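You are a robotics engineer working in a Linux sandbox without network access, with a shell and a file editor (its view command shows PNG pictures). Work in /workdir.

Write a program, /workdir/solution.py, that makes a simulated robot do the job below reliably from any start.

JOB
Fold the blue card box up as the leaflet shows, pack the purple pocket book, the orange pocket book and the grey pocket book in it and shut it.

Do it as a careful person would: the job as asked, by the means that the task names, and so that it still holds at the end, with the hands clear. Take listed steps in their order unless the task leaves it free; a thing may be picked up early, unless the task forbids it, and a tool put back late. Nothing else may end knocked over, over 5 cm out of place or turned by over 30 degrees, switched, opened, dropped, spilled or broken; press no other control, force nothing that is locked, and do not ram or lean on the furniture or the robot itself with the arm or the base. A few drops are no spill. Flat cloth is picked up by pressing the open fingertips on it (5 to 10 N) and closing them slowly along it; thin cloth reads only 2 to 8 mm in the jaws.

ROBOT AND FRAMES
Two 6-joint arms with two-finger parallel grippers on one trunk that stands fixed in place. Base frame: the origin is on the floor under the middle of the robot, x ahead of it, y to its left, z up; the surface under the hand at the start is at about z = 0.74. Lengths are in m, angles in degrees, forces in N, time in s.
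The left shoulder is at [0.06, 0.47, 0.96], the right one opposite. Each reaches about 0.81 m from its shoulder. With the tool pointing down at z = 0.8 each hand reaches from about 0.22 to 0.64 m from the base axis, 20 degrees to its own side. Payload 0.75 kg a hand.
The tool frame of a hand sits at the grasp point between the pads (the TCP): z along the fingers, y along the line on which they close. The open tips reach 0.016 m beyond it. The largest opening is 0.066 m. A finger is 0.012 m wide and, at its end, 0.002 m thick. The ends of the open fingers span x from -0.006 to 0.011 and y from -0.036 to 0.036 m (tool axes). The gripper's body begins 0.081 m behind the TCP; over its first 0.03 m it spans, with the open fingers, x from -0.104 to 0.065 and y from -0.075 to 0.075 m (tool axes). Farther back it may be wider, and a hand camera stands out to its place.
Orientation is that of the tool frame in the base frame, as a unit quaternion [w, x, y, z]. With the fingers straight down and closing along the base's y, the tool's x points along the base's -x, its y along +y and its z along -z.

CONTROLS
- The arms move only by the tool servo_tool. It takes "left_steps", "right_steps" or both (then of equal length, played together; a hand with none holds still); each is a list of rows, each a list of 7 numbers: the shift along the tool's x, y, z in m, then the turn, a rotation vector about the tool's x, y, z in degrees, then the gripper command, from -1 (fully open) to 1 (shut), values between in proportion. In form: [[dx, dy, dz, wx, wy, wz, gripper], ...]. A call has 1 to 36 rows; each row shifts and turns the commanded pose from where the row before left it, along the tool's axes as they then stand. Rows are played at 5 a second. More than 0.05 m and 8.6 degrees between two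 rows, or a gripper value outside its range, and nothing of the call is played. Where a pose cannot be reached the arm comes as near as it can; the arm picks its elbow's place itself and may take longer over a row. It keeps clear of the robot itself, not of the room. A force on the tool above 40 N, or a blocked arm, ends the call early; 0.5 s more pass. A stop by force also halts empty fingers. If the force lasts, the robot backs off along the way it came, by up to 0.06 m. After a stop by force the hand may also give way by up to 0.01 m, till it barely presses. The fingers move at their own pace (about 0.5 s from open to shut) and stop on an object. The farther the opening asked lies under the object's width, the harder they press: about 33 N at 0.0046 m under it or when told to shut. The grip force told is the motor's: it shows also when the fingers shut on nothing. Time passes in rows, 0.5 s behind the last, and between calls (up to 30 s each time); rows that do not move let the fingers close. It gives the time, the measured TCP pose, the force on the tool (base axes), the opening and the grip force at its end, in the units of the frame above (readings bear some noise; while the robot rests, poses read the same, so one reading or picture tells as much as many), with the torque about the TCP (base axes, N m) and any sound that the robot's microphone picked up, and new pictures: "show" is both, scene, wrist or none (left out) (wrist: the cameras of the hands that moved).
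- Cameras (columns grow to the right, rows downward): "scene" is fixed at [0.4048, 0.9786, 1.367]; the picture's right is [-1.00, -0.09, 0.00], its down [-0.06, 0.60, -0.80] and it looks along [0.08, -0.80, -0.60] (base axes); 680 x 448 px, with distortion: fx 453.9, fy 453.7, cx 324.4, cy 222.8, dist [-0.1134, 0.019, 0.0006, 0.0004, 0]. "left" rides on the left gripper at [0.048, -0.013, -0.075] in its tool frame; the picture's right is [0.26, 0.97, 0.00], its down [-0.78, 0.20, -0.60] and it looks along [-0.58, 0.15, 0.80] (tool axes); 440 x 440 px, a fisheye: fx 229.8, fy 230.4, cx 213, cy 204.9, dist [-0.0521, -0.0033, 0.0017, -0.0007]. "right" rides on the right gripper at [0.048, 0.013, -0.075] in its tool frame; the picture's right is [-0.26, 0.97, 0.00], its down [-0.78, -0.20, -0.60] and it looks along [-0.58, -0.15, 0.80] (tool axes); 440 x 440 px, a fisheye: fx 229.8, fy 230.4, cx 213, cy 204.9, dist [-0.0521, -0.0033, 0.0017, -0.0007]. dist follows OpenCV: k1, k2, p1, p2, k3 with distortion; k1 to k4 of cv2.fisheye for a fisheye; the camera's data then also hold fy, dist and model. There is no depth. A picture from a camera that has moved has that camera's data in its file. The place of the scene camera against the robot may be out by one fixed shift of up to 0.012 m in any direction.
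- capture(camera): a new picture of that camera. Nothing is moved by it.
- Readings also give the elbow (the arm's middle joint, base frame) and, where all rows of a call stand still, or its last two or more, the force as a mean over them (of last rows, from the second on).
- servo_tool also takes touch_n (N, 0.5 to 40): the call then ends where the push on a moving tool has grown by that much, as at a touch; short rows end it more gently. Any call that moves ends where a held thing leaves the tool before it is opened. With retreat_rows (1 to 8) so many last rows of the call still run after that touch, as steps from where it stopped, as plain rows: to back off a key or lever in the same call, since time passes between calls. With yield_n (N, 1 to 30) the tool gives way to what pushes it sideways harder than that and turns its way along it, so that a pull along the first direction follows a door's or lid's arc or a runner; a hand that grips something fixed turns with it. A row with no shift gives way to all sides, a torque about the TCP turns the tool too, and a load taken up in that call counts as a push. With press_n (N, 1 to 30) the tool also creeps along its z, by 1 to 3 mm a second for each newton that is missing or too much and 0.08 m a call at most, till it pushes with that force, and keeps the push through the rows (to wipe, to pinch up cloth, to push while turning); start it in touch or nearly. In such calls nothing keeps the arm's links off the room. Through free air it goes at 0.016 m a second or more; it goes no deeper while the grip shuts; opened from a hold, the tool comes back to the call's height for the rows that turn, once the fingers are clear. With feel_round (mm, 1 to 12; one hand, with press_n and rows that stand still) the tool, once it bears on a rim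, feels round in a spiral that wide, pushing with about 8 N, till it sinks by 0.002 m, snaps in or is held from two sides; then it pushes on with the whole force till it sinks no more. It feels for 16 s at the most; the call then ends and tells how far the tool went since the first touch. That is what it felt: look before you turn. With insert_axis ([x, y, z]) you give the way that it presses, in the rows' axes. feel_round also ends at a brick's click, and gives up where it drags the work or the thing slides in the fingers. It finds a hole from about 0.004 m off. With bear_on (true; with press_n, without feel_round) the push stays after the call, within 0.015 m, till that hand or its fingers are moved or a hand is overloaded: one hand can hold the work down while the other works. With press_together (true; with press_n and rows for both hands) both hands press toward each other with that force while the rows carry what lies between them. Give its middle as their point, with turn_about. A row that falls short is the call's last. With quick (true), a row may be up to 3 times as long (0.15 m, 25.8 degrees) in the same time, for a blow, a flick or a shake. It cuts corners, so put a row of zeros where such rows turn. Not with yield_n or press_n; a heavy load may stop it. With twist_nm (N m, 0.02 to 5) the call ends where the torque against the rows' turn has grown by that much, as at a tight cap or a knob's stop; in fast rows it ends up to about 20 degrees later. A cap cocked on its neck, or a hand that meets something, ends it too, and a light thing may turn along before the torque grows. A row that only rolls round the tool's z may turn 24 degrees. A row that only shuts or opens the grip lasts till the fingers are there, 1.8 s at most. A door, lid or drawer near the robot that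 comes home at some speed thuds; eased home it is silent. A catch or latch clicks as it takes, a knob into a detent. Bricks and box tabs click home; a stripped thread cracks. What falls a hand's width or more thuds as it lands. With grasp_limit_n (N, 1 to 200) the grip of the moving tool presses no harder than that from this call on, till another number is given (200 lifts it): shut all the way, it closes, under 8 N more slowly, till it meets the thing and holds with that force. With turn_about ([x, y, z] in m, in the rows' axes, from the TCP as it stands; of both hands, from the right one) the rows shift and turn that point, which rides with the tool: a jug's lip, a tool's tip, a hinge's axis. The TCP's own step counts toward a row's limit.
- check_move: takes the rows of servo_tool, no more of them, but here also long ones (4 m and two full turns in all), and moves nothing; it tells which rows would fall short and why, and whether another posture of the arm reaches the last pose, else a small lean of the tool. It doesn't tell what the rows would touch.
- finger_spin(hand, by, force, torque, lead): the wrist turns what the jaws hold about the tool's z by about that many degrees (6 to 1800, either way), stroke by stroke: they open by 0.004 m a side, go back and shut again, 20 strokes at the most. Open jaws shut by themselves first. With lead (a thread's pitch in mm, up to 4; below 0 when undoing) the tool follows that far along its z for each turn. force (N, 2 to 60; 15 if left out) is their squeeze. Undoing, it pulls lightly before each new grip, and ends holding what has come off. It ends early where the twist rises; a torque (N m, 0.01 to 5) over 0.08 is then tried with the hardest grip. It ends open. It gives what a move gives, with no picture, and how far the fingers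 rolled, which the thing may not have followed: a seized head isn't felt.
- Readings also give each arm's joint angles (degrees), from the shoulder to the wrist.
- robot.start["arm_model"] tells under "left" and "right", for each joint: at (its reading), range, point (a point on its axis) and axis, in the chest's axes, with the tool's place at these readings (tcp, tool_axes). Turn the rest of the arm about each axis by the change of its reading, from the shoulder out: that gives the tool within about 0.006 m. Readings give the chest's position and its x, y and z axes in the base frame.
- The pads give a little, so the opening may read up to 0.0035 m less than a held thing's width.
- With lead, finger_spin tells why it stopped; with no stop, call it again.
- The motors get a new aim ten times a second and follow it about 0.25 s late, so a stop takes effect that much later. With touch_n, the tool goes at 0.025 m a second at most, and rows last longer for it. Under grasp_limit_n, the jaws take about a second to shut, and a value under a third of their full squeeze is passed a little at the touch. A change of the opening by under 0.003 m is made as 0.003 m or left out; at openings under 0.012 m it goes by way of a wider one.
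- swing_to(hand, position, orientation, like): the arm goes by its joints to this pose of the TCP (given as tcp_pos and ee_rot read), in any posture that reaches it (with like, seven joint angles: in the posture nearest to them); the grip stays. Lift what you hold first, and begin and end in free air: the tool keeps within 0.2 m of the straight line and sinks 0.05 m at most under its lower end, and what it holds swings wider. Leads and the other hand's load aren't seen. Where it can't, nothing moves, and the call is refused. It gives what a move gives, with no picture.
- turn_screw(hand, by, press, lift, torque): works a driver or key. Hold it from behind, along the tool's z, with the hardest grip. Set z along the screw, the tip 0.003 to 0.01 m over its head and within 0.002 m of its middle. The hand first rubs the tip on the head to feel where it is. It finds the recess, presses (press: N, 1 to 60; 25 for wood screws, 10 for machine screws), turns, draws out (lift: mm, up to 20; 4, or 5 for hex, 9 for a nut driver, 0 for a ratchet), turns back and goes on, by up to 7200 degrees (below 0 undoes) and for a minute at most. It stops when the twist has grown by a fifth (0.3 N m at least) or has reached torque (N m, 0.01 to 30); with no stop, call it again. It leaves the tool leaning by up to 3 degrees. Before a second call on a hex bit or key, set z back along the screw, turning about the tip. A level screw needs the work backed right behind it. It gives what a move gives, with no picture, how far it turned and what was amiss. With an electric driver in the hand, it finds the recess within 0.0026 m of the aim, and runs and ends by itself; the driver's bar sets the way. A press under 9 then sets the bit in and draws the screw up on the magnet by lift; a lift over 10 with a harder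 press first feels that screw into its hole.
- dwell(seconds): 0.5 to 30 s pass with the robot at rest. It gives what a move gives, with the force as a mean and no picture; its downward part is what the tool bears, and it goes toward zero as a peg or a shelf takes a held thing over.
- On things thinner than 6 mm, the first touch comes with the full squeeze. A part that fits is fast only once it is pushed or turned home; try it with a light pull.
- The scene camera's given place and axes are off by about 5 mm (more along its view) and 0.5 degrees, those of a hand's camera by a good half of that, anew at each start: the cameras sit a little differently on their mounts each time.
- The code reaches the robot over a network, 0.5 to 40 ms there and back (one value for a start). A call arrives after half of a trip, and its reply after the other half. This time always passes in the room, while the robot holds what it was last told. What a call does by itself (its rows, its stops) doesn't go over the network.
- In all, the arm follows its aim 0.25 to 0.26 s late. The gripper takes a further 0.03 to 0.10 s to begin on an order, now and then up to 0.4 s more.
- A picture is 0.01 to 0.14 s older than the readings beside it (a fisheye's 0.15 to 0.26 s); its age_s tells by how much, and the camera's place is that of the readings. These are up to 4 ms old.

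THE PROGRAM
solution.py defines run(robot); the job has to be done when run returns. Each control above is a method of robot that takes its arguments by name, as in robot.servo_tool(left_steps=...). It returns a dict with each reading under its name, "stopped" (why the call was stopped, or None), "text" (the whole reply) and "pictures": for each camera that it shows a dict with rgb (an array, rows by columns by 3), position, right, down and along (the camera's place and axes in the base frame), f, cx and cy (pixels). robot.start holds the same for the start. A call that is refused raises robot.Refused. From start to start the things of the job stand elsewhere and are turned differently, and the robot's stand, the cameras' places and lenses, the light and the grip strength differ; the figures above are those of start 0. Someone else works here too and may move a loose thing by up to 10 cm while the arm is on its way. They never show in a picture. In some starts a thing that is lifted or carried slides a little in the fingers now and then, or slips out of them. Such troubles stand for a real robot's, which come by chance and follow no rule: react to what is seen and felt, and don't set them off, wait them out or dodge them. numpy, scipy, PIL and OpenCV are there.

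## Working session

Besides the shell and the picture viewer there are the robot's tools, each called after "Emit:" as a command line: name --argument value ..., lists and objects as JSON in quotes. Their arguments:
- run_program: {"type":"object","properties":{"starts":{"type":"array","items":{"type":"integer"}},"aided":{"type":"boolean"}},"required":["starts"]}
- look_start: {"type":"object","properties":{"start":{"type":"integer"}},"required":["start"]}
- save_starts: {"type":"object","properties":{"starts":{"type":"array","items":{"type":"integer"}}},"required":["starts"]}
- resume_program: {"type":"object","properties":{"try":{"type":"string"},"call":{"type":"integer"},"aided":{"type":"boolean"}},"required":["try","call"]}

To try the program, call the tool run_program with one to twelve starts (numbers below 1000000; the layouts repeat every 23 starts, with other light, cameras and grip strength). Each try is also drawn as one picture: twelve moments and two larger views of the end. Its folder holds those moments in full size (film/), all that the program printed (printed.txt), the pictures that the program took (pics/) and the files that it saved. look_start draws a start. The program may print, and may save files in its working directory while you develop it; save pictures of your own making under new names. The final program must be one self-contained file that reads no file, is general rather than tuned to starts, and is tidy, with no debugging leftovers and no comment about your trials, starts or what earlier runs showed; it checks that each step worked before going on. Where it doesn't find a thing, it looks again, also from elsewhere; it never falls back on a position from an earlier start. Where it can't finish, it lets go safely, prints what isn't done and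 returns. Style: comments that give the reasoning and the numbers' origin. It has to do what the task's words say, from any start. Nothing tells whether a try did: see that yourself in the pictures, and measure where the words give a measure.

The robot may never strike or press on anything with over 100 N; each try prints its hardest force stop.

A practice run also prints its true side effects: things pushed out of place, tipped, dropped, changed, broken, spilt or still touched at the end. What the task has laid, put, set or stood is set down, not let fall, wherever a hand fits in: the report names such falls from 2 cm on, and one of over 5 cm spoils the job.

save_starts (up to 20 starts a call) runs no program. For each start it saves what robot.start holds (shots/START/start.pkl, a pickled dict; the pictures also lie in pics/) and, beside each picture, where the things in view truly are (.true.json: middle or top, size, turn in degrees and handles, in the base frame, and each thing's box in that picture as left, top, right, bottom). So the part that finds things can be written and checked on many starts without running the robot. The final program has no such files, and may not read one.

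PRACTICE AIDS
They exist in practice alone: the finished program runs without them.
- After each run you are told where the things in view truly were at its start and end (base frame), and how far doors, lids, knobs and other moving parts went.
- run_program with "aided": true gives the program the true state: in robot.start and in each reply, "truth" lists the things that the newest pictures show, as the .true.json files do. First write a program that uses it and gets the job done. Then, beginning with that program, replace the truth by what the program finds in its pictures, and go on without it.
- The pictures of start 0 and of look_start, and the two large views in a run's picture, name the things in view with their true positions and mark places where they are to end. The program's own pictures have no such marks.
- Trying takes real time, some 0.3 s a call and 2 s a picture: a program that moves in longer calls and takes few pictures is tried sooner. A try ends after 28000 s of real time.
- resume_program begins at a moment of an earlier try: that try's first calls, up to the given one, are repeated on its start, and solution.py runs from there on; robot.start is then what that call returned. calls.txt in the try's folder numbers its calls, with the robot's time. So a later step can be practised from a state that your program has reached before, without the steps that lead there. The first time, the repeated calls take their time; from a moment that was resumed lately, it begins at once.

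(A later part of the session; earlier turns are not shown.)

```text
truly, at the start (base frame, m): blue card box middle [0.443, 0.271, 0.741], turned -84.0 degrees; purple pocket book middle [0.506, 0.022, 0.748], turned 116.0 degrees; blue card box inside top [0.444, 0.271, 0.743], turned -84.0 degrees; orange pocket book middle [0.348, -0.025, 0.748], turned 118.0 degrees; grey pocket book middle [0.581, -0.19, 0.748], turned 175.0 degrees; blue card box front wall middle [0.355, 0.262, 0.741], turned to -0.0 degrees (shut 90.0, open 0.0); letter i block middle [0.338, -0.141, 0.752], turned -76.0 degrees; blue card box wall top middle [0.327, 0.259, 0.741], turned to -0.0 degrees (shut 90.0, open 0.0); blue card box left front ear middle [0.339, 0.391, 0.741], turned to -0.0 degrees (shut 90.0, open 0.0); blue card box left side middle [0.429, 0.401, 0.741], turned to 0.0 degrees (shut 90.0, open 0.0); blue card box inner wall middle [0.301, 0.256, 0.741], turned to -0.0 degrees (shut 90.0, open 0.0); blue card box back wall middle [0.53, 0.28, 0.741], turned to -0.0 degrees (shut 90.0, open 0.0); blue card box left back ear middle [0.516, 0.41, 0.741], turned to 0.0 degrees (shut 90.0, open 0.0); blue card box right front ear middle [0.367, 0.132, 0.741], turned to -0.0 degrees (shut 90.0, open 0.0); blue card box right side middle [0.456, 0.141, 0.741], turned to 0.0 degrees (shut 90.0, open 0.0); blue card box lid middle [0.613, 0.289, 0.741], turned to -0.0 degrees (shut 90.0, open 0.0)
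truly, at the end (base frame, m): blue card box inside top [0.341, 0.232, 0.743], turned -78.0 degrees; blue card box left lid wing middle [0.324, 0.332, 0.769], turned to 90.1 degrees (shut 90.0, open 0.0); blue card box left side middle [0.318, 0.335, 0.766], turned to 90.8 degrees (shut 90.0, open 0.0); blue card box lid middle [0.347, 0.233, 0.786], turned to 95.4 degrees (shut 90.0, open 0.0); blue card box wall top middle [0.28, 0.219, 0.789], turned to 94.9 degrees (shut 90.0, open 0.0); blue card box inner wall middle [0.284, 0.22, 0.765], turned to 84.2 degrees (shut 90.0, open 0.0); blue card box front wall middle [0.277, 0.218, 0.766], turned to 89.4 degrees (shut 90.0, open 0.0); blue card box lid flap middle [0.288, 0.221, 0.764], turned to 84.2 degrees (shut 90.0, open 0.0); blue card box back wall middle [0.403, 0.245, 0.766], turned to 87.6 degrees (shut 90.0, open 0.0); letter i block middle [0.338, -0.141, 0.752], turned -76.0 degrees; blue card box right lid wing middle [0.366, 0.132, 0.769], turned to 89.3 degrees (shut 90.0, open 0.0); blue card box right side middle [0.361, 0.127, 0.766], turned to 90.0 degrees (shut 90.0, open 0.0)
truly, parts that move: blue card box front wall turns from 90 (shut) to 0 (open) degrees: -0 at the start, -0.1 to 90.6 on the way, 89.4 at the end; blue card box wall top turns from 90 (shut) to 0 (open) degrees: -0 at the start, -0 to 146.1 on the way, 94.9 at the end; blue card box left front ear turns from 90 (shut) to 0 (open) degrees: -0 at the start, -71.3 to 150.9 on the way, 89.6 at the end; blue card box left side turns from 90 (shut) to 0 (open) degrees: 0 at the start, 0 to 158.6 on the way, 90.8 at the end; blue card box inner wall turns from 90 (shut) to 0 (open) degrees: -0 at the start, -1.1 to 109 on the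 way, 84.2 at the end; blue card box back wall turns from 90 (shut) to 0 (open) degrees: -0 at the start, -1.2 to 90.5 on the way, 87.6 at the end; blue card box left back ear turns from 90 (shut) to 0 (open) degrees: 0 at the start, -71.3 to 152.1 on the way, 89.5 at the end; blue card box right front ear turns from 90 (shut) to 0 (open) degrees: -0 at the start, -70.3 to 146.3 on the way, 89.6 at the end

start 182: the program ran to its end; ended at 1660 s after 948 calls; force stops 0; side effects: none; picture: runs/126_start182/film.png
truly, at the start (base frame, m): blue card box middle [0.499, 0.335, 0.741], turned 107.0 degrees; purple pocket book middle [0.458, -0.039, 0.748], turned 88.0 degrees; blue card box inside top [0.497, 0.335, 0.743], turned 107.0 degrees; orange pocket book middle [0.578, 0.107, 0.748], turned 177.0 degrees; grey pocket book middle [0.358, -0.144, 0.748], turned 144.0 degrees; blue card box right back ear middle [0.377, 0.435, 0.741], turned to 0.0 degrees (shut 90.0, open 0.0); letter i block middle [0.282, 0.027, 0.752], turned -88.0 degrees; blue card box right lid wing middle [0.297, 0.399, 0.741], turned to 0.0 degrees (shut 90.0, open 0.0); blue card box back wall middle [0.414, 0.309, 0.741], turned to -0.0 degrees (shut 90.0, open 0.0); blue card box right side middle [0.461, 0.46, 0.741], turned to 0.0 degrees (shut 90.0, open 0.0); blue card box lid middle [0.335, 0.286, 0.741], turned to 0.0 degrees (shut 90.0, open 0.0); blue card box lid flap middle [0.259, 0.263, 0.741], turned to 0.0 degrees (shut 90.0, open 0.0); blue card box right front ear middle [0.547, 0.486, 0.741], turned to -0.0 degrees (shut 90.0, open 0.0); blue card box front wall middle [0.583, 0.361, 0.741], turned to -0.0 degrees (shut 90.0, open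 0.0); blue card box left lid wing middle [0.367, 0.17, 0.741], turned to 0.0 degrees (shut 90.0, open 0.0); blue card box left back ear middle [0.452, 0.185, 0.741], turned to 0.0 degrees (shut 90.0, open 0.0)
truly, at the end (base frame, m): blue card box middle [0.349, 0.243, 0.741], turned -72.0 degrees; blue card box inside top [0.351, 0.243, 0.743], turned -72.0 degrees; blue card box left lid wing middle [0.322, 0.342, 0.769], turned to 88.4 degrees (shut 90.0, open 0.0); blue card box left side middle [0.316, 0.344, 0.766], turned to 90.7 degrees (shut 90.0, open 0.0); blue card box lid middle [0.356, 0.245, 0.787], turned to 94.8 degrees (shut 90.0, open 0.0); blue card box wall top middle [0.291, 0.224, 0.789], turned to 94.9 degrees (shut 90.0, open 0.0); blue card box back wall middle [0.411, 0.263, 0.766], turned to 87.5 degrees (shut 90.0, open 0.0); blue card box lid flap middle [0.299, 0.226, 0.765], turned to 84.8 degrees (shut 90.0, open 0.0); blue card box inner wall middle [0.295, 0.225, 0.765], turned to 84.3 degrees (shut 90.0, open 0.0); blue card box front wall middle [0.288, 0.223, 0.766], turned to 89.4 degrees (shut 90.0, open 0.0); iron type frame middle [0.546, -0.305, 0.75], turned -97.0 degrees; blue card box right side middle [0.383, 0.142, 0.766], turned to 90.2 degrees (shut 90.0, open 0.0)
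truly, parts that move: blue card box right back ear turns from 90 (shut) to 0 (open) degrees: 0 at the start, -65.7 to 151.2 on the way, 89.4 at the end; blue card box right lid wing turns from 90 (shut) to 0 (open) degrees: 0 at the start, 0 to 155.8 on the way, 88.7 at the end; blue card box back wall turns from 90 (shut) to 0 (open) degrees: -0 at the start, -0.7 to 90.5 on the way, 87.5 at the end; blue card box right side turns from 90 (shut) to 0 (open) degrees: 0 at the start, 0 to 156.9 on the way, 90.2 at the end; blue card box lid turns from 90 (shut) to 0 (open) degrees: 0 at the start, -0.1 to 94.8 on the way, 94.8 at the end; blue card box lid flap turns from 90 (shut) to 0 (open) degrees: 0 at the start, 0 to 108.3 on the way, 84.8 at the end; blue card box right front ear turns from 90 (shut) to 0 (open) degrees: -0 at the start, -65.7 to 146.9 on the way, 89.6 at the end; blue card box front wall turns from 90 (shut) to 0 (open) degrees: -0 at the start, -0.1 to 90.5 on the way, 89.4 at the end

start 183: the program ran to its end; ended at 1363 s after 776 calls; force stops 0; side effects: none; picture: runs/126_start183/film.png
truly, at the start (base frame, m): blue card box middle [0.397, 0.185, 0.741], turned -86.0 degrees; purple pocket book middle [0.469, -0.091, 0.748], turned -103.0 degrees; blue card box inside top [0.398, 0.185, 0.743], turned -86.0 degrees; orange pocket book middle [0.344, -0.14, 0.748], turned 75.0 degrees; grey pocket book middle [0.592, -0.212, 0.748], turned -157.0 degrees; blue card box front wall middle [0.308, 0.179, 0.741], turned to -0.0 degrees (shut 90.0, open 0.0); letter i block middle [0.262, -0.199, 0.752], turned -87.0 degrees; blue card box wall top middle [0.281, 0.178, 0.741], turned to -0.0 degrees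 (shut 90.0, open 0.0); blue card box right front ear middle [0.315, 0.049, 0.741], turned to -0.0 degrees (shut 90.0, open 0.0); blue card box inner wall middle [0.254, 0.176, 0.741], turned to -0.0 degrees (shut 90.0, open 0.0); blue card box right side middle [0.405, 0.055, 0.741], turned to 0.0 degrees (shut 90.0, open 0.0); blue card box back wall middle [0.485, 0.191, 0.741], turned to -0.0 degrees (shut 90.0, open 0.0); blue card box right back ear middle [0.492, 0.06, 0.741], turned to 0.0 degrees (shut 90.0, open 0.0); blue card box left front ear middle [0.298, 0.31, 0.741], turned to -0.0 degrees (shut 90.0, open 0.0); blue card box left side middle [0.388, 0.315, 0.741], turned to 0.0 degrees (shut 90.0, open 0.0); blue card box left back ear middle [0.476, 0.321, 0.741], turned to 0.0 degrees (shut 90.0, open 0.0)
truly, at the end (base frame, m): blue card box middle [0.449, 0.247, 0.742], turned -130.0 degrees; purple pocket book middle [0.469, -0.091, 0.748], turned -103.0 degrees; blue card box inside top [0.45, 0.246, 0.743], turned -130.0 degrees; orange pocket book middle [0.344, -0.14, 0.748], turned 75.0 degrees; grey pocket book middle [0.592, -0.212, 0.748], turned -157.0 degrees; blue card box wall top middle [0.402, 0.286, 0.789], turned to 92.1 degrees (shut 90.0, open 0.0); blue card box front wall middle [0.399, 0.288, 0.766], turned to 89.4 degrees (shut 90.0, open 0.0); blue card box inner wall middle [0.405, 0.284, 0.766], turned to 87.0 degrees (shut 90.0, open 0.0); letter r block middle [0.485, -0.374, 0.752], turned -95.0 degrees; iron type frame middle [0.529, -0.529, 0.75], turned -96.0 degrees; blue card box left side middle [0.517, 0.328, 0.766], turned to 91.5 degrees (shut 90.0, open 0.0); letter i block middle [0.262, -0.199, 0.752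], turned -87.0 degrees; star block middle [0.554, -0.381, 0.752], turned -94.0 degrees; blue card box right side middle [0.381, 0.166, 0.766], turned to 91.5 degrees (shut 90.0, open 0.0); blue card box left back ear middle [0.547, 0.267, 0.765], turned to 85.2 degrees (shut 90.0, open 0.0)
truly, parts that move: blue card box front wall turns from 90 (shut) to 0 (open) degrees: -0 at the start, -0.1 to 90.5 on the way, 89.4 at the end; blue card box wall top turns from 90 (shut) to 0 (open) degrees: -0 at the start, -0 to 137.1 on the way, 92.1 at the end; blue card box right front ear turns from 90 (shut) to 0 (open) degrees: -0 at the start, -68.2 to 151.3 on the way, 89.6 at the end; blue card box inner wall turns from 90 (shut) to 0 (open) degrees: -0 at the start, -0.9 to 109.2 on the way, 87 at the end; blue card box right side turns from 90 (shut) to 0 (open) degrees: 0 at the start, 0 to 157.8 on the way, 91.5 at the end; blue card box back wall turns from 90 (shut) to 0 (open) degrees: -0 at the start, -0.6 to 1.4 on the way, -0.2 at the end; blue card box right back ear turns from 90 (shut) to 0 (open) degrees: 0 at the start, -68.1 to 148.6 on the way, 85.6 at the end; blue card box left front ear turns from 90 (shut) to 0 (open) degrees: -0 at the start, -67.2 to 148.7 on the way, 89.6 at the end
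Gave up: the purple book does not get to its place. Not done: pack the books, fold the lid's wings and flap, shut the lid.

start 184: the program ran to its end; ended at 2125 s after 1266 calls; force stops 1, the hardest at 40 N; side effects: none; picture: runs/126_start184/film.png
truly, at the start (base frame, m): blue card box middle [0.435, 0.379, 0.741], turned -69.0 degrees; purple pocket book middle [0.607, 0.123, 0.748], turned 177.0 degrees; blue card box inside top [0.437, 0.38, 0.743], turned -69.0 degrees; orange pocket book middle [0.441, 0.113, 0.748], turned -138.0 degrees; grey pocket book middle [0.369, -0.145, 0.748], turned 179.0 degrees; blue card box front wall middle [0.353, 0.348, 0.741], turned to -0.0 degrees (shut 90.0, open 0.0); blue card box wall top middle [0.327, 0.338, 0.741], turned to -0.0 degrees (shut 90.0, open 0.0); blue card box left front ear middle [0.304, 0.469, 0.741], turned to -0.0 degrees (shut 90.0, open 0.0); blue card box inner wall middle [0.302, 0.329, 0.741], turned to -0.0 degrees (shut 90.0, open 0.0); blue card box left side middle [0.388, 0.502, 0.741], turned to 0.0 degrees (shut 90.0, open 0.0); blue card box back wall middle [0.518, 0.411, 0.741], turned to -0.0 degrees (shut 90.0, open 0.0); letter i block middle [0.288, -0.001, 0.752], turned -83.0 degrees; blue card box left back ear middle [0.47, 0.533, 0.741], turned to 0.0 degrees (shut 90.0, open 0.0); blue card box right front ear middle [0.398, 0.225, 0.741], turned to -0.0 degrees (shut 90.0, open 0.0); blue card box right side middle [0.482, 0.257, 0.741], turned to 0.0 degrees (shut 90.0, open 0.0); blue card box right back ear middle [0.564, 0.289, 0.741], turned to 0.0 degrees (shut 90.0, open 0.0)
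truly, at the end (base frame, m): blue card box inside top [0.339, 0.215, 0.743], turned -73.0 degrees; blue card box left lid wing middle [0.313, 0.315, 0.768], turned to 88.4 degrees (shut 90.0, open 0.0); blue card box left side middle [0.307, 0.317, 0.766], turned to 90.8 degrees (shut 90.0, open 0.0); blue card box lid middle [0.344, 0.217, 0.786], turned to 95.5 degrees (shut 90.0, open 0.0); blue card box wall top middle [0.279, 0.197, 0.789], turned to 94.7 degrees (shut 90.0, open 0.0); blue card box back wall middle [0.4, 0.234, 0.766], turned to 87.6 degrees (shut 90.0, open 0.0); blue card box inner wall middle [0.283, 0.198, 0.765], turned to 84.4 degrees (shut 90.0, open 0.0); blue card box lid flap middle [0.287, 0.2, 0.764], turned to 84.1 degrees (shut 90.0, open 0.0); blue card box front wall middle [0.276, 0.196, 0.766], turned to 89.4 degrees (shut 90.0, open 0.0); iron type frame middle [0.574, -0.314, 0.75], turned -92.0 degrees
truly, parts that move: blue card box front wall turns from 90 (shut) to 0 (open) degrees: -0 at the start, -0.1 to 90.5 on the way, 89.4 at the end; blue card box wall top turns from 90 (shut) to 0 (open) degrees: -0 at the start, -0 to 135.9 on the way, 94.7 at the end; blue card box left front ear turns from 90 (shut) to 0 (open) degrees: -0 at the start, -75.1 to 149.1 on the way, 89.6 at the end; blue card box inner wall turns from 90 (shut) to 0 (open) degrees: -0 at the start, -0.8 to 110 on the way, 84.4 at the end; blue card box left side turns from 90 (shut) to 0 (open) degrees: 0 at the start, 0 to 159.8 on the way, 90.8 at the end; blue card box back wall turns from 90 (shut) to 0 (open) degrees: -0 at the start, -1 to 90.5 on the way, 87.6 at the end; blue card box left back ear turns from 90 (shut) to 0 (open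) degrees: 0 at the start, -75.1 to 149.5 on the way, 89.5 at the end; blue card box right front ear turns from 90 (shut) to 0 (open) degrees: -0 at the start, -74.1 to 150.7 on the way, 89.6 at the end

start 185: the program ran to its end; ended at 1800 s after 1060 calls; force stops 0; side effects: none; picture: runs/126_start185/film.png
truly, at the start (base frame, m): blue card box middle [0.404, 0.332, 0.741], turned -99.0 degrees; purple pocket book middle [0.639, 0.091, 0.748], turned -102.0 degrees; blue card box inside top [0.406, 0.332, 0.743], turned -99.0 degrees; orange pocket book middle [0.553, -0.004, 0.748], turned 118.0 degrees; grey pocket book middle [0.328, -0.136, 0.748], turned 23.0 degrees; blue card box back wall middle [0.491, 0.318, 0.741], turned to -0.0 degrees (shut 90.0, open 0.0); blue card box left back ear middle [0.511, 0.447, 0.741], turned to 0.0 degrees (shut 90.0, open 0.0); blue card box left side middle [0.425, 0.461, 0.741], turned to 0.0 degrees (shut 90.0, open 0.0); blue card box lid middle [0.573, 0.305, 0.741], turned to -0.0 degrees (shut 90.0, open 0.0); blue card box left lid wing middle [0.595, 0.423, 0.741], turned to 0.0 degrees (shut 90.0, open 0.0); blue card box front wall middle [0.317, 0.346, 0.741], turned to -0.0 degrees (shut 90.0, open 0.0); blue card box left front ear middle [0.336, 0.475, 0.741], turned to -0.0 degrees (shut 90.0, open 0.0); letter i block middle [0.315, -0.02, 0.752], turned -81.0 degrees; blue card box wall top middle [0.29, 0.351, 0.741], turned to -0.0 degrees (shut 90.0, open 0.0); blue card box right back ear middle [0.47, 0.19, 0.741], turned to 0.0 degrees (shut 90.0, open 0.0); blue card box right side middle [0.383, 0.203, 0.741], turned to 0.0 degrees (shut 90.0, open 0.0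)
truly, at the end (base frame, m): blue card box inside top [0.351, 0.234, 0.743], turned -80.0 degrees; blue card box left lid wing middle [0.336, 0.335, 0.77], turned to 88.0 degrees (shut 90.0, open 0.0); blue card box left side middle [0.33, 0.338, 0.766], turned to 90.1 degrees (shut 90.0, open 0.0); blue card box lid middle [0.356, 0.235, 0.788], turned to 94.3 degrees (shut 90.0, open 0.0); blue card box wall top middle [0.289, 0.223, 0.789], turned to 94.8 degrees (shut 90.0, open 0.0); blue card box lid flap middle [0.297, 0.224, 0.766], turned to 84.4 degrees (shut 90.0, open 0.0); blue card box inner wall middle [0.292, 0.223, 0.765], turned to 85.2 degrees (shut 90.0, open 0.0); blue card box front wall middle [0.286, 0.222, 0.766], turned to 89.5 degrees (shut 90.0, open 0.0); blue card box back wall middle [0.413, 0.245, 0.766], turned to 87.5 degrees (shut 90.0, open 0.0); blue card box right lid wing middle [0.372, 0.133, 0.77], turned to 87.8 degrees (shut 90.0, open 0.0); blue card box right side middle [0.368, 0.128, 0.766], turned to 89.8 degrees (shut 90.0, open 0.0)
truly, parts that move: blue card box back wall turns from 90 (shut) to 0 (open) degrees: -0 at the start, -0.7 to 90.5 on the way, 87.5 at the end; blue card box left back ear turns from 90 (shut) to 0 (open) degrees: 0 at the start, -67.7 to 151.6 on the way, 89.4 at the end; blue card box left side turns from 90 (shut) to 0 (open) degrees: 0 at the start, 0 to 157.5 on the way, 90.1 at the end; blue card box lid turns from 90 (shut) to 0 (open) degrees: -0 at the start, -0.1 to 94.3 on the way, 94.3 at the end; blue card box left lid wing turns from 90 (shut) to 0 (open) degrees: 0 at the start, -0.1 to 154.4 on the way, 88 at the end; blue card box front wall turns from 90 (shut) to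 0 (open) degrees: -0 at the start, -0.1 to 90.6 on the way, 89.5 at the end; blue card box left front ear turns from 90 (shut) to 0 (open) degrees: -0 at the start, -67.7 to 151.2 on the way, 89.6 at the end; blue card box wall top turns from 90 (shut) to 0 (open) degrees: -0 at the start, -0 to 147.9 on the way, 94.8 at the end
```

```bash
cd /workdir && cmp solution.py v/final_f.py; grep -nE "print\(|open\(|truth|pickle|say\(|\.rep\(|\.mark\(|imwrite|imread|import |trial|earlier run|start [0-9]" solution.py; python3 -m pyflakes solution.py 2>&1 | head -5; sed -n 1,40p solution.py; tail -25 solution.py
```

```text
16:import copy
17:import re
18:from collections import deque
19:from contextlib import suppress
20:from itertools import islice, product
22:import cv2
23:import numpy as np
24:from scipy.ndimage import map_coordinates
25:from scipy.spatial.distance import cdist
26:from scipy.spatial.transform import Rotation
2332:            print("Gave up: %s. Not done: %s." % (reason, ", ".join(what for what, _ in STEPS[n:])))
python3.13: No module named pyflakes
"""Fold a flat card blank into a box, pack three pocket books in it and shut its lid.

The steps follow the leaflet: raise the two sides, turn their four ears in, roll the front wall over
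the ears until its tabs click into the base, lay the books in, fold the lid's wings and flap, and
tuck the lid in.

The arms' readings are off by several degrees, so each arm first calibrates itself and its camera on
the outline of the flat blank. From then on a model of the box (its place and the angle of each
crease) is fitted to a new picture after every move, and a move is repeated until the picture, the
jaws' opening or a click shows that it worked. Card springs back, so each crease is bent well beyond
its angle and held there. The left hand does the folding; the right one holds the box still and
passes on books that lie out of the left one's reach.

Lengths are in mm, angles in degrees and forces in N throughout; only the robot's calls use metres.
"""
import copy
import re
from collections import deque
from contextlib import suppress
from itertools import islice, product

import cv2
import numpy as np
from scipy.ndimage import map_coordinates
from scipy.spatial.distance import cdist
from scipy.spatial.transform import Rotation

TABLE = 740.0    # the height of its top, from the robot's description
X, Y, Z = np.eye(3)


class Failed(Exception):
    """A step that did not work and cannot be repaired."""


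class Stopped(Failed):
    """A move that the robot cut short."""


def vec(*values):
        raise Failed("the lid does not stay shut")


# --------------------------------------------------------------------------------------- the job

STEPS = (("find the blank and the books", Packer.find_things),
         ("fold up the sides", Packer.fold_sides),
         ("turn in the ears", Packer.fold_ears),
         ("roll and lock the front wall", Packer.lock_front),
         ("pack the books", Packer.pack),
         ("fold the lid's wings and flap", Packer.fold_lid_edges),
         ("shut the lid", Packer.shut))


def run(robot):
    packer = Packer(robot)
    for n, (_, step) in enumerate(STEPS):
        try:
            step(packer)
        except (Failed, robot.Refused) as reason:
            print("Gave up: %s. Not done: %s." % (reason, ", ".join(what for what, _ in STEPS[n:])))
            break
    for step in (packer.get_clear, packer.left.park, packer.right.park):
        with suppress(Failed, robot.Refused):
            step()
```

View /workdir/runs/126_start183/film.png

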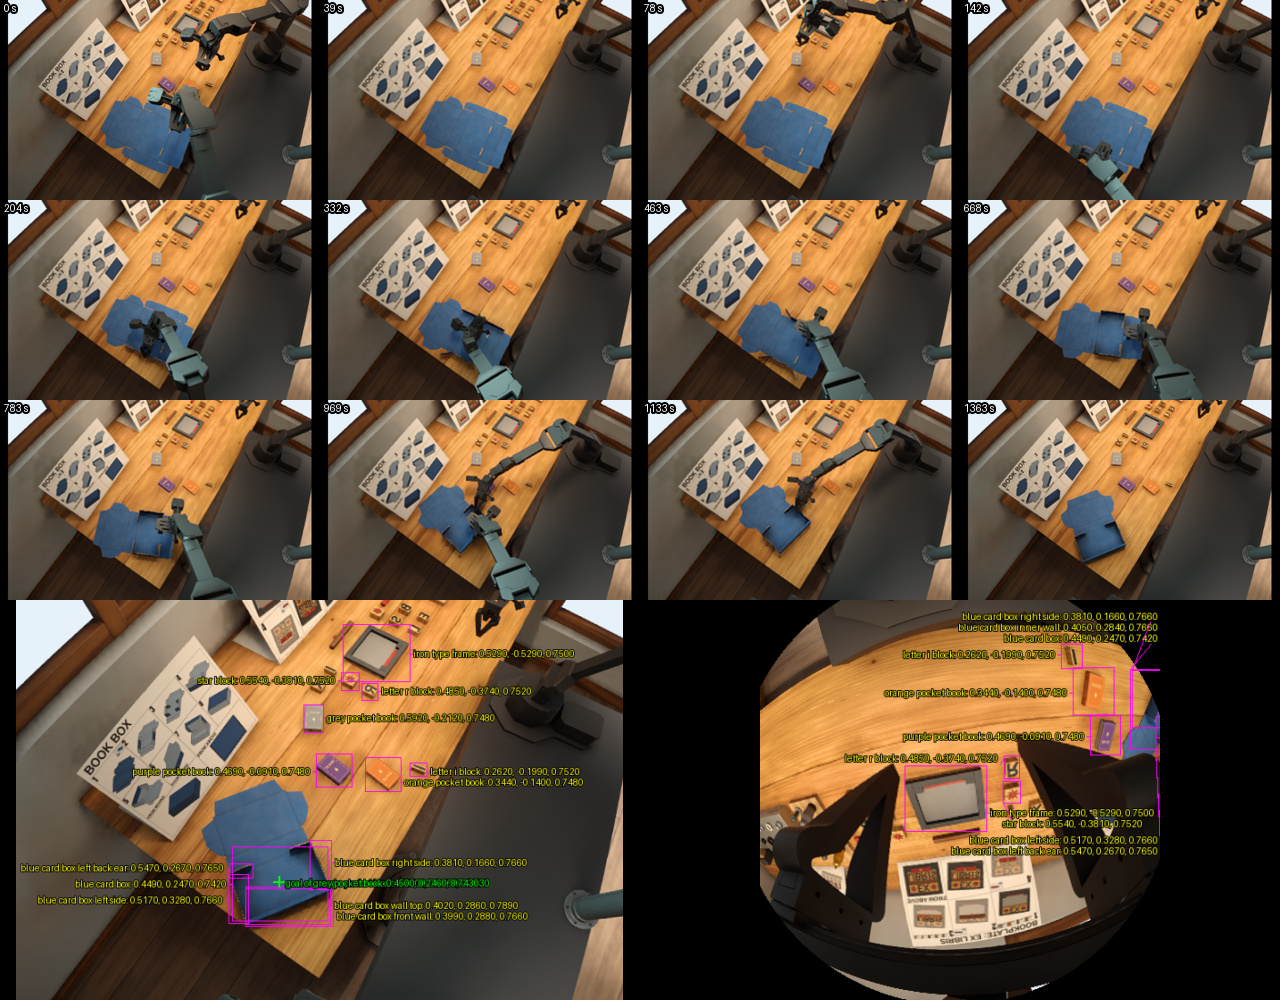

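```bash
cd /workdir; cat src/65_move.py; sed -n 1,75p src/75_pack.py; tail -70 runs/126_start183/calls.txt | tr '\n' ';'; ls runs/126_start183/pics | grep png | sort -n | tail -20 | tr '\n' ' '
```

```text
# ------------------------------------------------------------------ moving the books and the box

PIVOT = 75 * Y       # about this point the half-folded box turns in the least room
# Books are carried just over the 23 mm blocks on the table, and so cannot fall far if they slip.
# At that height they go round the box's side and in between its back ears.
CARRY_HEIGHT = 34
WAY_IN = np.array([(165, 120, 0), (0, 120, 0), (0, 4, 0)])


def low_points(poses):
    """The box's middle, and the points of a hand in some poses that are low enough to meet things on the table."""
    points = np.vstack([np.zeros(3)] + [apply(T, HAND_POINTS) for T in poses])
    return points[points[:, 2] < 30]


class Mover(Bench):
    """Carrying the books, and sliding the box to where the arms can work on it."""

    def way_in(self, book, goal):
        """The places that a book passes on its way into the box."""
        x, y, _ = apply(inverse(self.box.place), book[:3, 3])
        passed = 0 if x > 110 and y < 120 else 1 if y > 110 else 2
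        return [pose(goal[:3, :3], point) for point in apply(self.box.place, WAY_IN[passed:])]

    def plan_carry(self, arm, book, goal, boxed):
        """The least tilted hold across a book that serves all the way: (hold, places to pass), or None.

        A book may be laid either way round. Only a nearly upright hand fits between the box's walls."""
        def room(hold, way):
            places = [blend(book, way[0], u) for u in (0, 1 / 3, 2 / 3)] + way
            return min(arm.ease([way[-1] @ hold]), arm.ease(up(CARRY_HEIGHT) @ T @ hold for T in places))

        # A half turn is ruled out, since the wrist might take it the other way round than planned.
        ends = [end for end in (goal, goal @ pose(rot_z(180))) if apart(book, end)[1] < 172]
        ways = [[*(self.way_in(book, end) if boxed else ()), end] for end in ends]
        tilts, sides = (range(-20, 21, 5), (-4, 0, 4)) if boxed else (range(-45, 46, 5), range(-12, 13, 3))
        for tilt, side in sorted(product(tilts, sides), key=lambda lean: abs(lean[0]) + 4 * abs(lean[1])):
            # Leaning sideways lowers one of the open fingertips, which has to stay off the table.
            height = max(6, 1.5 + WIDE / 2 * sin(abs(side)))
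            holds = [tool_at(height * Z, rot_y(side) @ rot_x(tilt) @ axes(-Z, way * X)) for way in (1, -1)]
            holds = [hold for hold in holds if apply(hold, BODY)[:, 2].min() > 20 and arm.ease([book @ hold]) > 3]
            plans = list(product(holds, ways))
            rooms = [room(*plan) for plan in plans]
            if max(rooms, default=0) > 3:
                return plans[np.argmax(rooms)]
        return None

    def room_for(self, book, places):
        """Table.room for a book, among the other books and with the box at any of `places`."""
        things = [apply(other, BOOK_CORNERS) for other in self.books.values() if other is not book]
        things += [apply(place, np.vstack(self.box.corners())) for place in places]
        return self.table.room(self.table.free, things)

    def bare_spots(self, book, places, near):
        """Where a book could lie on the table with the box at any of `places`, the nearest to `near` first."""
        room = self.room_for(book, places)
        spots = [on_table(*spot) for spot in product(range(260, 540, 20), range(-300, 241, 20), range(0, 180, 30))]
        spots.sort(key=lambda spot: np.linalg.norm(spot[:2, 3] - near))
        # The outline takes in the open fingers. Tight spots come last.
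        outline = np.array([(x, y, 0) for x in (-36, 0, 36) for y in (-41, -14, 14, 41)])
        return (spot for least in (18, 8) for spot in spots if room(apply(spot, outline)) > least)

    def leaves_room(self, place, colour):
        """Whether the box at a place leaves a bare spot at which one arm can pass a book to the other."""
        room = self.room_for(self.books.get(colour), [place])
        # A book's corners lie 49 mm from its middle. The left hand has to stand upright there; the right one may lean.
        return any(room(spot[None]) > 66 for spot in filled(np.mgrid[280:500:10, -100:200:10])
                   if self.left.radius(spot) < UPRIGHT_REACH and self.right.radius(spot) < UPRIGHT_REACH + 70)

    def plan_leg(self, book, goal, boxed):
        """The arm, hold and way of a book's next move: to its goal, or else to where the other arm takes over.

        None if there is no such move."""
        arms = (self.left, self.right)
        for arm in arms:
            plan = self.plan_carry(arm, book, goal, boxed)
            if plan:
                return (arm, *plan)
        first = [arm for arm in arms if self.plan_carry(arm, book, book, False)]
        second = [arm for arm in arms if self.plan_carry(arm, goal, goal, boxed)]
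        for spot in self.bare_spots(book, [self.box.place], (380, 40)) if first else ():
            if any(self.plan_carry(arm, pose(p=12 * arm.sign * Y) @ spot, goal, boxed) for arm in second):
                for arm in first:
                    plan = self.plan_carry(arm, book, spot, False)
                    if plan:
                        return (arm, *plan)
        return None

    def draw_in(self, colour):
        """Press the fingertips on a book that is too far off to be gripped, and drag it towards the nearer shoulder."""
        book = self.whereabouts(colour)
        arm, room = self.use(self.nearer_arm(book[1, 3])), self.room_for(book, [self.box.place])
        inward = unit((arm.shoulder - book[:3, 3]) * (1, 1, 0))
        pull = max((rot_z(turn) @ inward for turn in (0, 25, -25, 50, -50)),
                   key=lambda pull: min(room(apply(book, BOOK_CORNERS) + 30 * pull), 18))
        # This far from its middle, both fingertips are still on the cover, however it is turned.
        top, across, shift = apply(book, BOOK[2] * Z) + 12 * inward, np.cross(Z, inward), pose(p=30 * pull)
        presses = (tool_at(top, rot(across * lean) @ axes(-Z, way * across))
                   for lean in range(0, 61, 10) for way in (1, -1))
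        T = next((T for T in presses
                  if arm.ease([up(30) @ T, T, shift @ T]) > 3 and apply(T, BODY)[:, 2].min() > TABLE + 40), None)
        if T is None or room(apply(shift @ book, BOOK_CORNERS)) < 0:
            raise Failed("a book lies out of reach")
        say("draw", arm.name, np.round(T[:3, 2], 2), np.round(pull, 2))
        arm.go(up(6) @ T, self.headroom(), 30)
        arm.move(up(6) @ T, 30, speed=20, within=1.5)
        arm.follow([(T, None)], speed=2)
        # The pads grip it twice as well as the table does.
        arm.follow([(T, None), (shift @ T, None)], push=3 * pull - 8 * Z, speed=5)
        arm.rise(self.headroom())
        self.note(colour, shift @ book)

    def carry(self, arm, book, hold, way):
        """Carry a book past some places and set it down at the last. Returns where it now lies."""
        goal = way[-1]
        arm.go(up(20) @ book @ hold, self.headroom(), WIDE)
        arm.move(up(20) @ book @ hold, WIDE, speed=20, within=1.5)
        arm.follow([(book @ hold, None)], speed=6)
        arm.follow([(book @ hold, 0)], rest=5, grasp_limit_n=20)
        # Only if the box stands between the book and the first of these places is it lifted over the walls.
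        rim = apply(self.box.place, self.box.rim())
        near = cdist(rim[:, :2], np.linspace(book[:2, 3], way[0][:2, 3], 30)).min(1) < (55 if len(way) != 2 else 0)
        height = max(CARRY_HEIGHT + 6, rim[near, 2].max(initial=0) - TABLE + 18)
        start, first = arm.raised(book @ hold, height), arm.raised(way[0] @ hold, height)
        say("carry", arm.name, "gap", round(arm.gap(), 1), "h", round(height), len(way), "tilt", np.round(np.degrees(np.arcsin(hold[:2, 2]))))
        onward = [(arm.raised(T @ hold, CARRY_HEIGHT + 6), None) for T in way for _ in range(2)]
        for move in (lambda: arm.follow([(start, None)], speed=10),
                     lambda: arm.follow([(first, None)], speed=18, turn_speed=5.5),
                     lambda: arm.follow(onward, speed=12),
                     lambda: arm.move(up(8) @ goal @ hold, speed=10, within=1.5),
                     lambda: arm.follow([(up(-1) @ goal @ hold, None)], speed=3)):
            # The pads give, so a held book reads about a millimetre less than its width.
            if not 49 < arm.gap() < 57:
                raise Stopped("the book is not in the jaws")
            move()
        # The jaws open only just, since the fingers' backs may be wedged against the books beside it.
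        with suppress(Stopped):
            arm.follow([(goal @ hold, arm.gap() + 3.5)], rest=2)
        arm.rise(self.headroom())
        return goal

    def bring(self, colour, place, boxed):
        """Get a book from wherever it lies to a place on the table or, if `boxed`, to one in the box frame."""
        arm, slipped = self.nearer_arm(self.whereabouts(colour)[1, 3] + 60), False
        for count in range(16):
            goal = self.box.place @ place if boxed else place
            book = self.inspect(arm, colour, self.whereabouts(colour))
            if book is None:
                self.find_books([colour])
                arm = self.nearer_arm(self.whereabouts(colour)[1, 3])
                continue
            self.note(colour, book)
            book = self.whereabouts(colour)
            miss = np.abs(apply(inverse(goal) @ book, BOOK_CORNERS)).max(0) - BOOK / 2
            # A book that has merely dropped into its place is taken up again and set down.
            if (miss[:2] < (vec(6, 8) + max(0, count - 5) if boxed else 15)).all() and not (slipped and count < 9):
                return
            leg = self.plan_leg(book, goal, boxed)
            if not leg:
                self.attempt(self.draw_in, colour)
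                continue
            seen_by, (arm, hold, way) = arm, leg
            # An arm takes a book only where its own camera has just seen it.
            if arm is not seen_by:
                continue
            slipped = self.attempt(self.carry, arm, book, hold, way) is None
            under_hand = on_table(*apply(arm.here(), TIP)[:2], yaw_of(arm.here() @ inverse(hold)))
            # The box may have been pushed aside meanwhile, and the book's place in it with it.
            if boxed and len(way) > 1:
                self.see()
            self.note(colour, under_hand if slipped else way[-1])
        raise Failed("the %s book does not get to its place" % colour)

    def reach(self, left, options=(1, -1), right=lambda option: [], pressed=(), suits=lambda place: True):
        """Make sure that the arms can do a move, if need be by sliding the box on the table.

        `left(option)` and `right(option)` list the hands' poses in the box frame; the usual options
        are the two ways round of the jaws. `pressed` lists points that the table has to bear, and `suits`
        is a further test of the box's place. Returns the best option."""
        moves = [(option, left(option), right(option)) for option in options]
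        moves = [(*move, low_points(move[1] + move[2])) for move in moves]
        bare = self.table.room(self.table.free | self.table.air)

        def room(place, move):
            # The right hand works at the box's right side, which has to face that arm, or the arms would cross.
            if move[2] and place[1, 0] > -0.6:
                return -100
            helper = self.right.ease(place @ up(-depth) @ T for T in move[2] for depth in (0, 15))
            if helper < 0 or bare(apply(place, move[3])) < 3:
                return min(helper, -1)
            return min(helper, self.left.ease(place @ T for T in move[1]))

        def merit(move):
            # Of the options that are easy enough, the one with the least swing of the joints wins.
            ease = room(self.box.place, move)
            if ease < 8:
                return ease
            return min(ease, 25) + 10 - np.abs(self.left.joints(self.box.place @ move[1][0]) - self.left.aim).max() / 36

        def best_route(books, slack):
            # A few steps more are worth it for a place that leaves the arms more room.
            best, most, longest = None, 4, np.inf
            for route in self.routes(self.margins(books, slack)):
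                if len(route) > longest or most > 12:
                    break
                ease = max(room(route[-1], move) for move in moves) if self.borne(route[-1], pressed) > 8 else 0
                if ease > most and suits(route[-1]):
                    best, most, longest = route, ease, min(longest, len(route) + 3)
            return best

        for _ in range(10):
            move = max(moves, key=merit)
            if merit(move) > 2.5 and self.borne(self.box.place, pressed) > 0 and suits(self.box.place):
                if not self.meets_book(move[3]):
                    return move[0]
                self.make_way([self.box.place], [apply(self.box.place, move[3])])
                continue
            # If there is no other way, books are moved, and then the box may brush what it should keep clear of.
            for slack, books in ((slack, books) for slack in (0, 20) for books in (self.books, {})):
                route = best_route(books, slack)
                if route:
                    break
            else:
                break
            if books is self.books:
                self.attempt(self.slide, route, slack)
            else:
                self.make_way(route, [apply(place, np.vstack(self.box.corners())) for place in route])
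            self.see()
        raise Failed("the box cannot be brought within reach")

    def meets_book(self, points):
        """Whether any of some points in the box frame is beside a book on the table, or just over it."""
        offsets = [np.abs(apply(inverse(book) @ self.box.place, points)) for book in self.books.values()]
        return any((offset < BOOK / 2 + (4, 4, 22)).all(1).any() for offset in offsets)

    def keep_off(self):
        """Each stroke drags the box by a centimetre or so. If it has crept up to something, slide it back."""
        margins = self.margins(self.books, 0)
        # Things other than the books are blurred in the map, so the box may reach 10 mm into their patches.
        if self.meets_book(self.box.rim()) or margins(self.box.place)[2:].min() < -22:
            routes = (route for route in islice(self.routes(margins), 150) if margins(route[-1])[2:].min() > 0)
            for route in islice(routes, 1):
                with suppress(Failed):
                    self.attempt(self.slide, route)
                self.see()

    def make_way(self, route, shapes):
        """Lay the book that reaches farthest into some shapes aside, clear of the box's route."""
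        colour = max(self.books, key=lambda colour: max(inside(hull(shape), p) for shape in shapes
                                                        for p in apply(self.books[colour], BOOK_CORNERS)))
        spot = next(self.bare_spots(self.books[colour], route, (330, -90)), None)
        if spot is None:
            raise Failed("there is no room on the table")
        self.bring(colour, spot, False)

    def borne(self, place, pressed=()):
        """How far the box at a place is from tipping off the table, also when it is pressed at some points."""
        # The open box's weight centres about 30 mm behind the middle of its base. Shutting the lid
        # shifts it by as much, and any one move may drag the box by up to 25 mm more.
        spots = [(30 * Y, 55)] + [(point, 0) for point in pressed]
        return min(inside(self.table.top, apply(place, point)) - margin for point, margin in spots)

    def margins(self, books, slack):
        """A function that tells how far the box at a place is clear of the robot's stand, of tipping
        off the table, and then of each thing on it."""
        rim, table = self.box.rim(), self.table
        rooms = table.rooms(table.free | table.air, [apply(book, BOOK_CORNERS) for book in books.values()])

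        def margins_at(place):
            points = apply(place, rim)
            return vec(points[:, 0].min() - STAND_FRONT + 10, self.borne(place) - 5, *(rooms(points) - 12 + slack))
        return margins_at

    def routes(self, margins):
        """All ways along which the box can be slid and turned in small steps, the shortest first."""
        start, first = self.box.place, margins(self.box.place)
        queue, seen = deque([((0, 0, 0), [start], first)]), {(0, 0, 0)}
        # Pressed on, the flat blank slides but does not turn; that takes a wall to hold it by.
        steps = np.eye(3, dtype=int)[:3 if any(self.box.angles[side] > 70 for side in SIDES) else 2]
        while queue:
            (x, y, turn), route, before = queue.popleft()
            yield route
            for cell in [(x + a, y + b, (turn + c) % 48) for a, b, c in (*steps, *-steps)]:
                if cell not in seen:
                    seen.add(cell)
                    place = pose(p=15 * vec(*cell[:2], 0)) @ start @ about(PIVOT, rot_z(7.5 * cell[2]))
                    after = margins(place)
                    # Where the box already lies too close to something, it must hardly get closer.
                    if (after >= np.where(before < 0, first - 3.5, 0)).all():
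                        queue.append((cell, route + [place], after))

    def slide(self, route, slack=0, sides=SIDES):
        """Slide the box as far along a route as one sweep takes it: by a standing wall, or else by its base."""
        if self.box.lid_angle() > 120:
            raise Failed("the box is out of reach, and its lid covers the walls")
        arm, start, margins = self.use(self.left), self.box.place, self.margins(self.books, slack)
        # A loose side stays where it is left, so it is held leaning a little inwards.
        walls = [pose(rot_z(90), WALL_MIDDLE * Y)] * self.locked
        walls += [self.box.crease(side) @ pose(rot_y(0 if self.locked else -5))
                  for side in sides if self.box.angles[side] > 70]
        holds = [wall @ tool_at(22 * Z, rot_x(tilt) @ axes(-Z, way * X))
                 for tilt in (0, -25, 25) for wall in walls for way in (1, -1)]
        gripped = bool(holds)
        holds = holds or [tool_at((0, y, CARD - 0.2), rot_z(spin) @ DOWN) for y in (45, 80) for spin in (0, 180)]
        pivot = pose(p=PIVOT)
        sweeps = [[blend(start @ pivot, goal @ pivot, u) @ inverse(pivot) for u in np.linspace(0, 1, 13)]
                  for goal in route[:0:-1] if apart(start, goal)[1] < 130]
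        # A sweep over more than one step cuts the route's corners, so it is checked anew.
        least = np.minimum(margins(start), 0) - 4
        clear = (sweep for sweep in sweeps if sweep is sweeps[-1] or all((margins(T) > least).all() for T in sweep))
        plans = ((sweep, hold) for sweep in clear for hold in holds
                 if arm.ease(place @ hold for place in (up(70) @ start, *sweep, up(70) @ sweep[-1])) > 0)
        sweep, hold = next(plans, (None, None))
        if sweep is None:
            raise Failed("the box is out of reach")
        say("slide", sweep[-1][:2, 3], round(yaw_of(sweep[-1])))
        stops, end = [(place @ hold, None) for place in sweep], sweep[-1] @ hold
        if gripped:
            self.approach(up(38) @ hold, 30)
            self.play([(hold, None)], speed=10)
            self.play([(hold, 0)], rest=2, grasp_limit_n=200)
            arm.follow(stops, speed=10, turn_speed=3)
            arm.follow([(end, 24)], rest=1)
        else:
            self.approach(up(4) @ hold, WIDE)
            self.play([(hold, None)], speed=2)
            # The pads grip the card twice as well as the table does, which resists with about 4 N.
            drag = 4 * unit((end - start @ hold)[:3, 3] + 1e-6)
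            arm.follow(stops, push=drag - 10 * Z, speed=8, turn_speed=3)
        arm.follow([(end, None), (up(70) @ end, None)])
        self.box.place = sweep[-1]
# -------------------------------------------------------------------------- packing and shutting

SPRUNG = {"back wall": 50, "lid": 50}    # where the lid springs back to, if nothing holds it


class Packer(Folder):
    """Putting the books in and shutting the lid."""

    @staticmethod
    def across(way, point, lean=0):
        """The pose with the fingertips at a point and the jaws across the box, leaning sideways."""
        return tool_at(point, rot_y(lean) @ axes(-Z, way * X))

    def spread(self):
        """Open the jaws between the two outer books, which slides them apart for the third."""
        self.use(self.left)
        way = self.reach(lambda w: [self.across(w, (0, 8, height)) for height in (80, 8)])
        self.approach(self.across(way, (0, 8, 26)), 26)
        self.play([(self.across(way, (0, 8, 9)), None)], speed=6)
        self.play([(self.across(way, (0, 8, 9)), opening) for opening in range(31, 60, 4)], rest=2)
        self.left.rise(self.headroom())

    def close_up(self, side):
        """Push an outer book back against the middle one, so that the lid's wing finds room beside it.

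        The shut fingers are a wedge of 44 degrees; leaning by half of that, they slide down along the wall."""
        def path(way):
            return [self.across(way, (side * x, 8, z), -23 * side)
                    for x, z in ((92, 62), (94, 30), (100, 26), (100, 13), (91, 13), (95, 30))]

        self.use(self.left)
        above, *down = path(self.reach(path))
        self.approach(above, 0)
        self.play([(T, 0) for T in (*down, above)], speed=5)

    def pack(self):
        """Lay the books side by side. The fingers widen upwards, so 56 mm is as far out as they go."""
        def poses(way):
            return [self.across(way, point + 45 * Z) for point in (*WAY_IN, 90 * X, -90 * X)]

        waiting = list(PACKING_ORDER)
        for x in (-55, 55, 0):
            try:
                self.reach(poses, suits=lambda place: self.leaves_room(place, waiting[0]))
            except Failed:
                # Books take up all the room between the arms, so those that need no passing on go first.
                self.reach(poses)
                waiting.sort(key=lambda colour: self.left.radius(self.whereabouts(colour)[:3, 3]) > UPRIGHT_REACH)
            if x == 0:
                self.attempt(self.spread)
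            self.bring(waiting.pop(0), pose(p=(x, 8, CARD)), True)
        for side in (1, -1):
            self.attempt(self.close_up, side)
        self.see()

    @staticmethod
    def at_lid(way, rear, lean, opening):
        """A stop of the left hand with its rear fingertip at `rear`, leaning forward by `lean`.

        It works close to the holding hand, or it would turn the box, and so it leans away from that hand."""
        R = rot_x(lean) @ rot_y(-15) @ axes(-Z, way * Y)
        return tool_at(rear + 68 * X, R, TIP + way * vec(5, opening / 2, 0)), opening

    def lifting(self, way, angle, back=0):
        """The pose that holds the flap by its faces while the back wall and lid stand at an angle."""
        lean = np.interp(angle, (35, 70), (0, 20))
        box = self.box.folded({"back wall": angle, "lid": 0, "lid flap": 90 + lean - angle})
        return self.at_lid(way, apply(box.frame("lid flap"), (0, 249, 0)) + back * Y, lean, CARD)[0]

    def pushing(self, way, angle, back=0, opening=WIDE):
        """The stop at which the rear finger pushes the lid, 24 mm from its end, to an angle with the table."""
        wall = min(0.89 * angle, 88)
        end = self.box.folded({"back wall": wall, "lid": angle - wall}).edge("lid")
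        steep = max(angle, 90)
        return self.at_lid(way, end + rot_x(steep) @ vec(0, -24, -CARD / 2) + back * Y, 0, opening)
707 1213.7 s servo_tool;708 1214.5 s servo_tool;709 1215.2 s servo_tool;710 1216.8 s servo_tool;711 1220.4 s servo_tool;712 1224.5 s servo_tool;713 1225.3 s servo_tool;714 1226.0 s servo_tool;715 1227.8 s servo_tool;716 1232.0 s servo_tool;717 1235.3 s servo_tool;718 1236.1 s servo_tool;719 1236.8 s servo_tool;720 1238.5 s servo_tool;721 1242.0 s servo_tool;722 1246.2 s servo_tool;723 1246.9 s servo_tool;724 1247.6 s servo_tool;725 1249.7 s servo_tool;726 1253.8 s servo_tool;727 1257.2 s servo_tool;728 1257.9 s servo_tool;729 1258.6 s servo_tool;730 1260.2 s servo_tool;731 1263.8 s servo_tool;732 1267.9 s servo_tool;733 1268.7 s servo_tool;734 1269.4 s servo_tool;735 1271.2 s servo_tool;736 1275.4 s servo_tool;737 1278.8 s servo_tool;738 1279.5 s servo_tool;739 1280.3 s servo_tool;740 1281.9 s servo_tool;741 1285.5 s servo_tool;742 1289.6 s servo_tool;743 1290.3 s servo_tool;744 1291.0 s servo_tool;745 1293.0 s servo_tool;746 1297.2 s servo_tool;747 1300.7 s servo_tool;748 1301.4 s servo_tool;749 1302.2 s servo_tool;750 1303.8 s servo_tool;751 1307.3 s servo_tool;752 1311.5 s servo_tool;753 1312.2 s servo_tool;754 1313.0 s servo_tool;755 1314.8 s servo_tool;756 1319.0 s servo_tool;757 1322.4 s servo_tool;758 1323.1 s servo_tool;759 1323.8 s servo_tool;760 1325.5 s servo_tool;761 1329.0 s servo_tool;762 1333.2 s servo_tool;763 1333.9 s servo_tool;764 1334.6 s servo_tool;765 1336.7 s servo_tool;766 1340.8 s servo_tool;767 1344.2 s servo_tool;768 1344.9 s servo_tool;769 1345.6 s servo_tool;770 1347.4 s servo_tool;771 1351.0 s servo_tool;772 1355.1 s servo_tool;773 1355.9 s servo_tool;774 1356.6 s servo_tool;775 1358.4 s servo_tool;776 1362.6 s servo_tool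;659_left.png 726_left.png 738_left.png 752_left.png 757_right.png 763_left.png 768_right.png 773_left.png 778_right.png 783_left.png 789_right.png 794_left.png 799_right.png 804_left.png 809_right.png 814_left.png 819_right.png 825_left.png 830_right.png 835_left.png 
```

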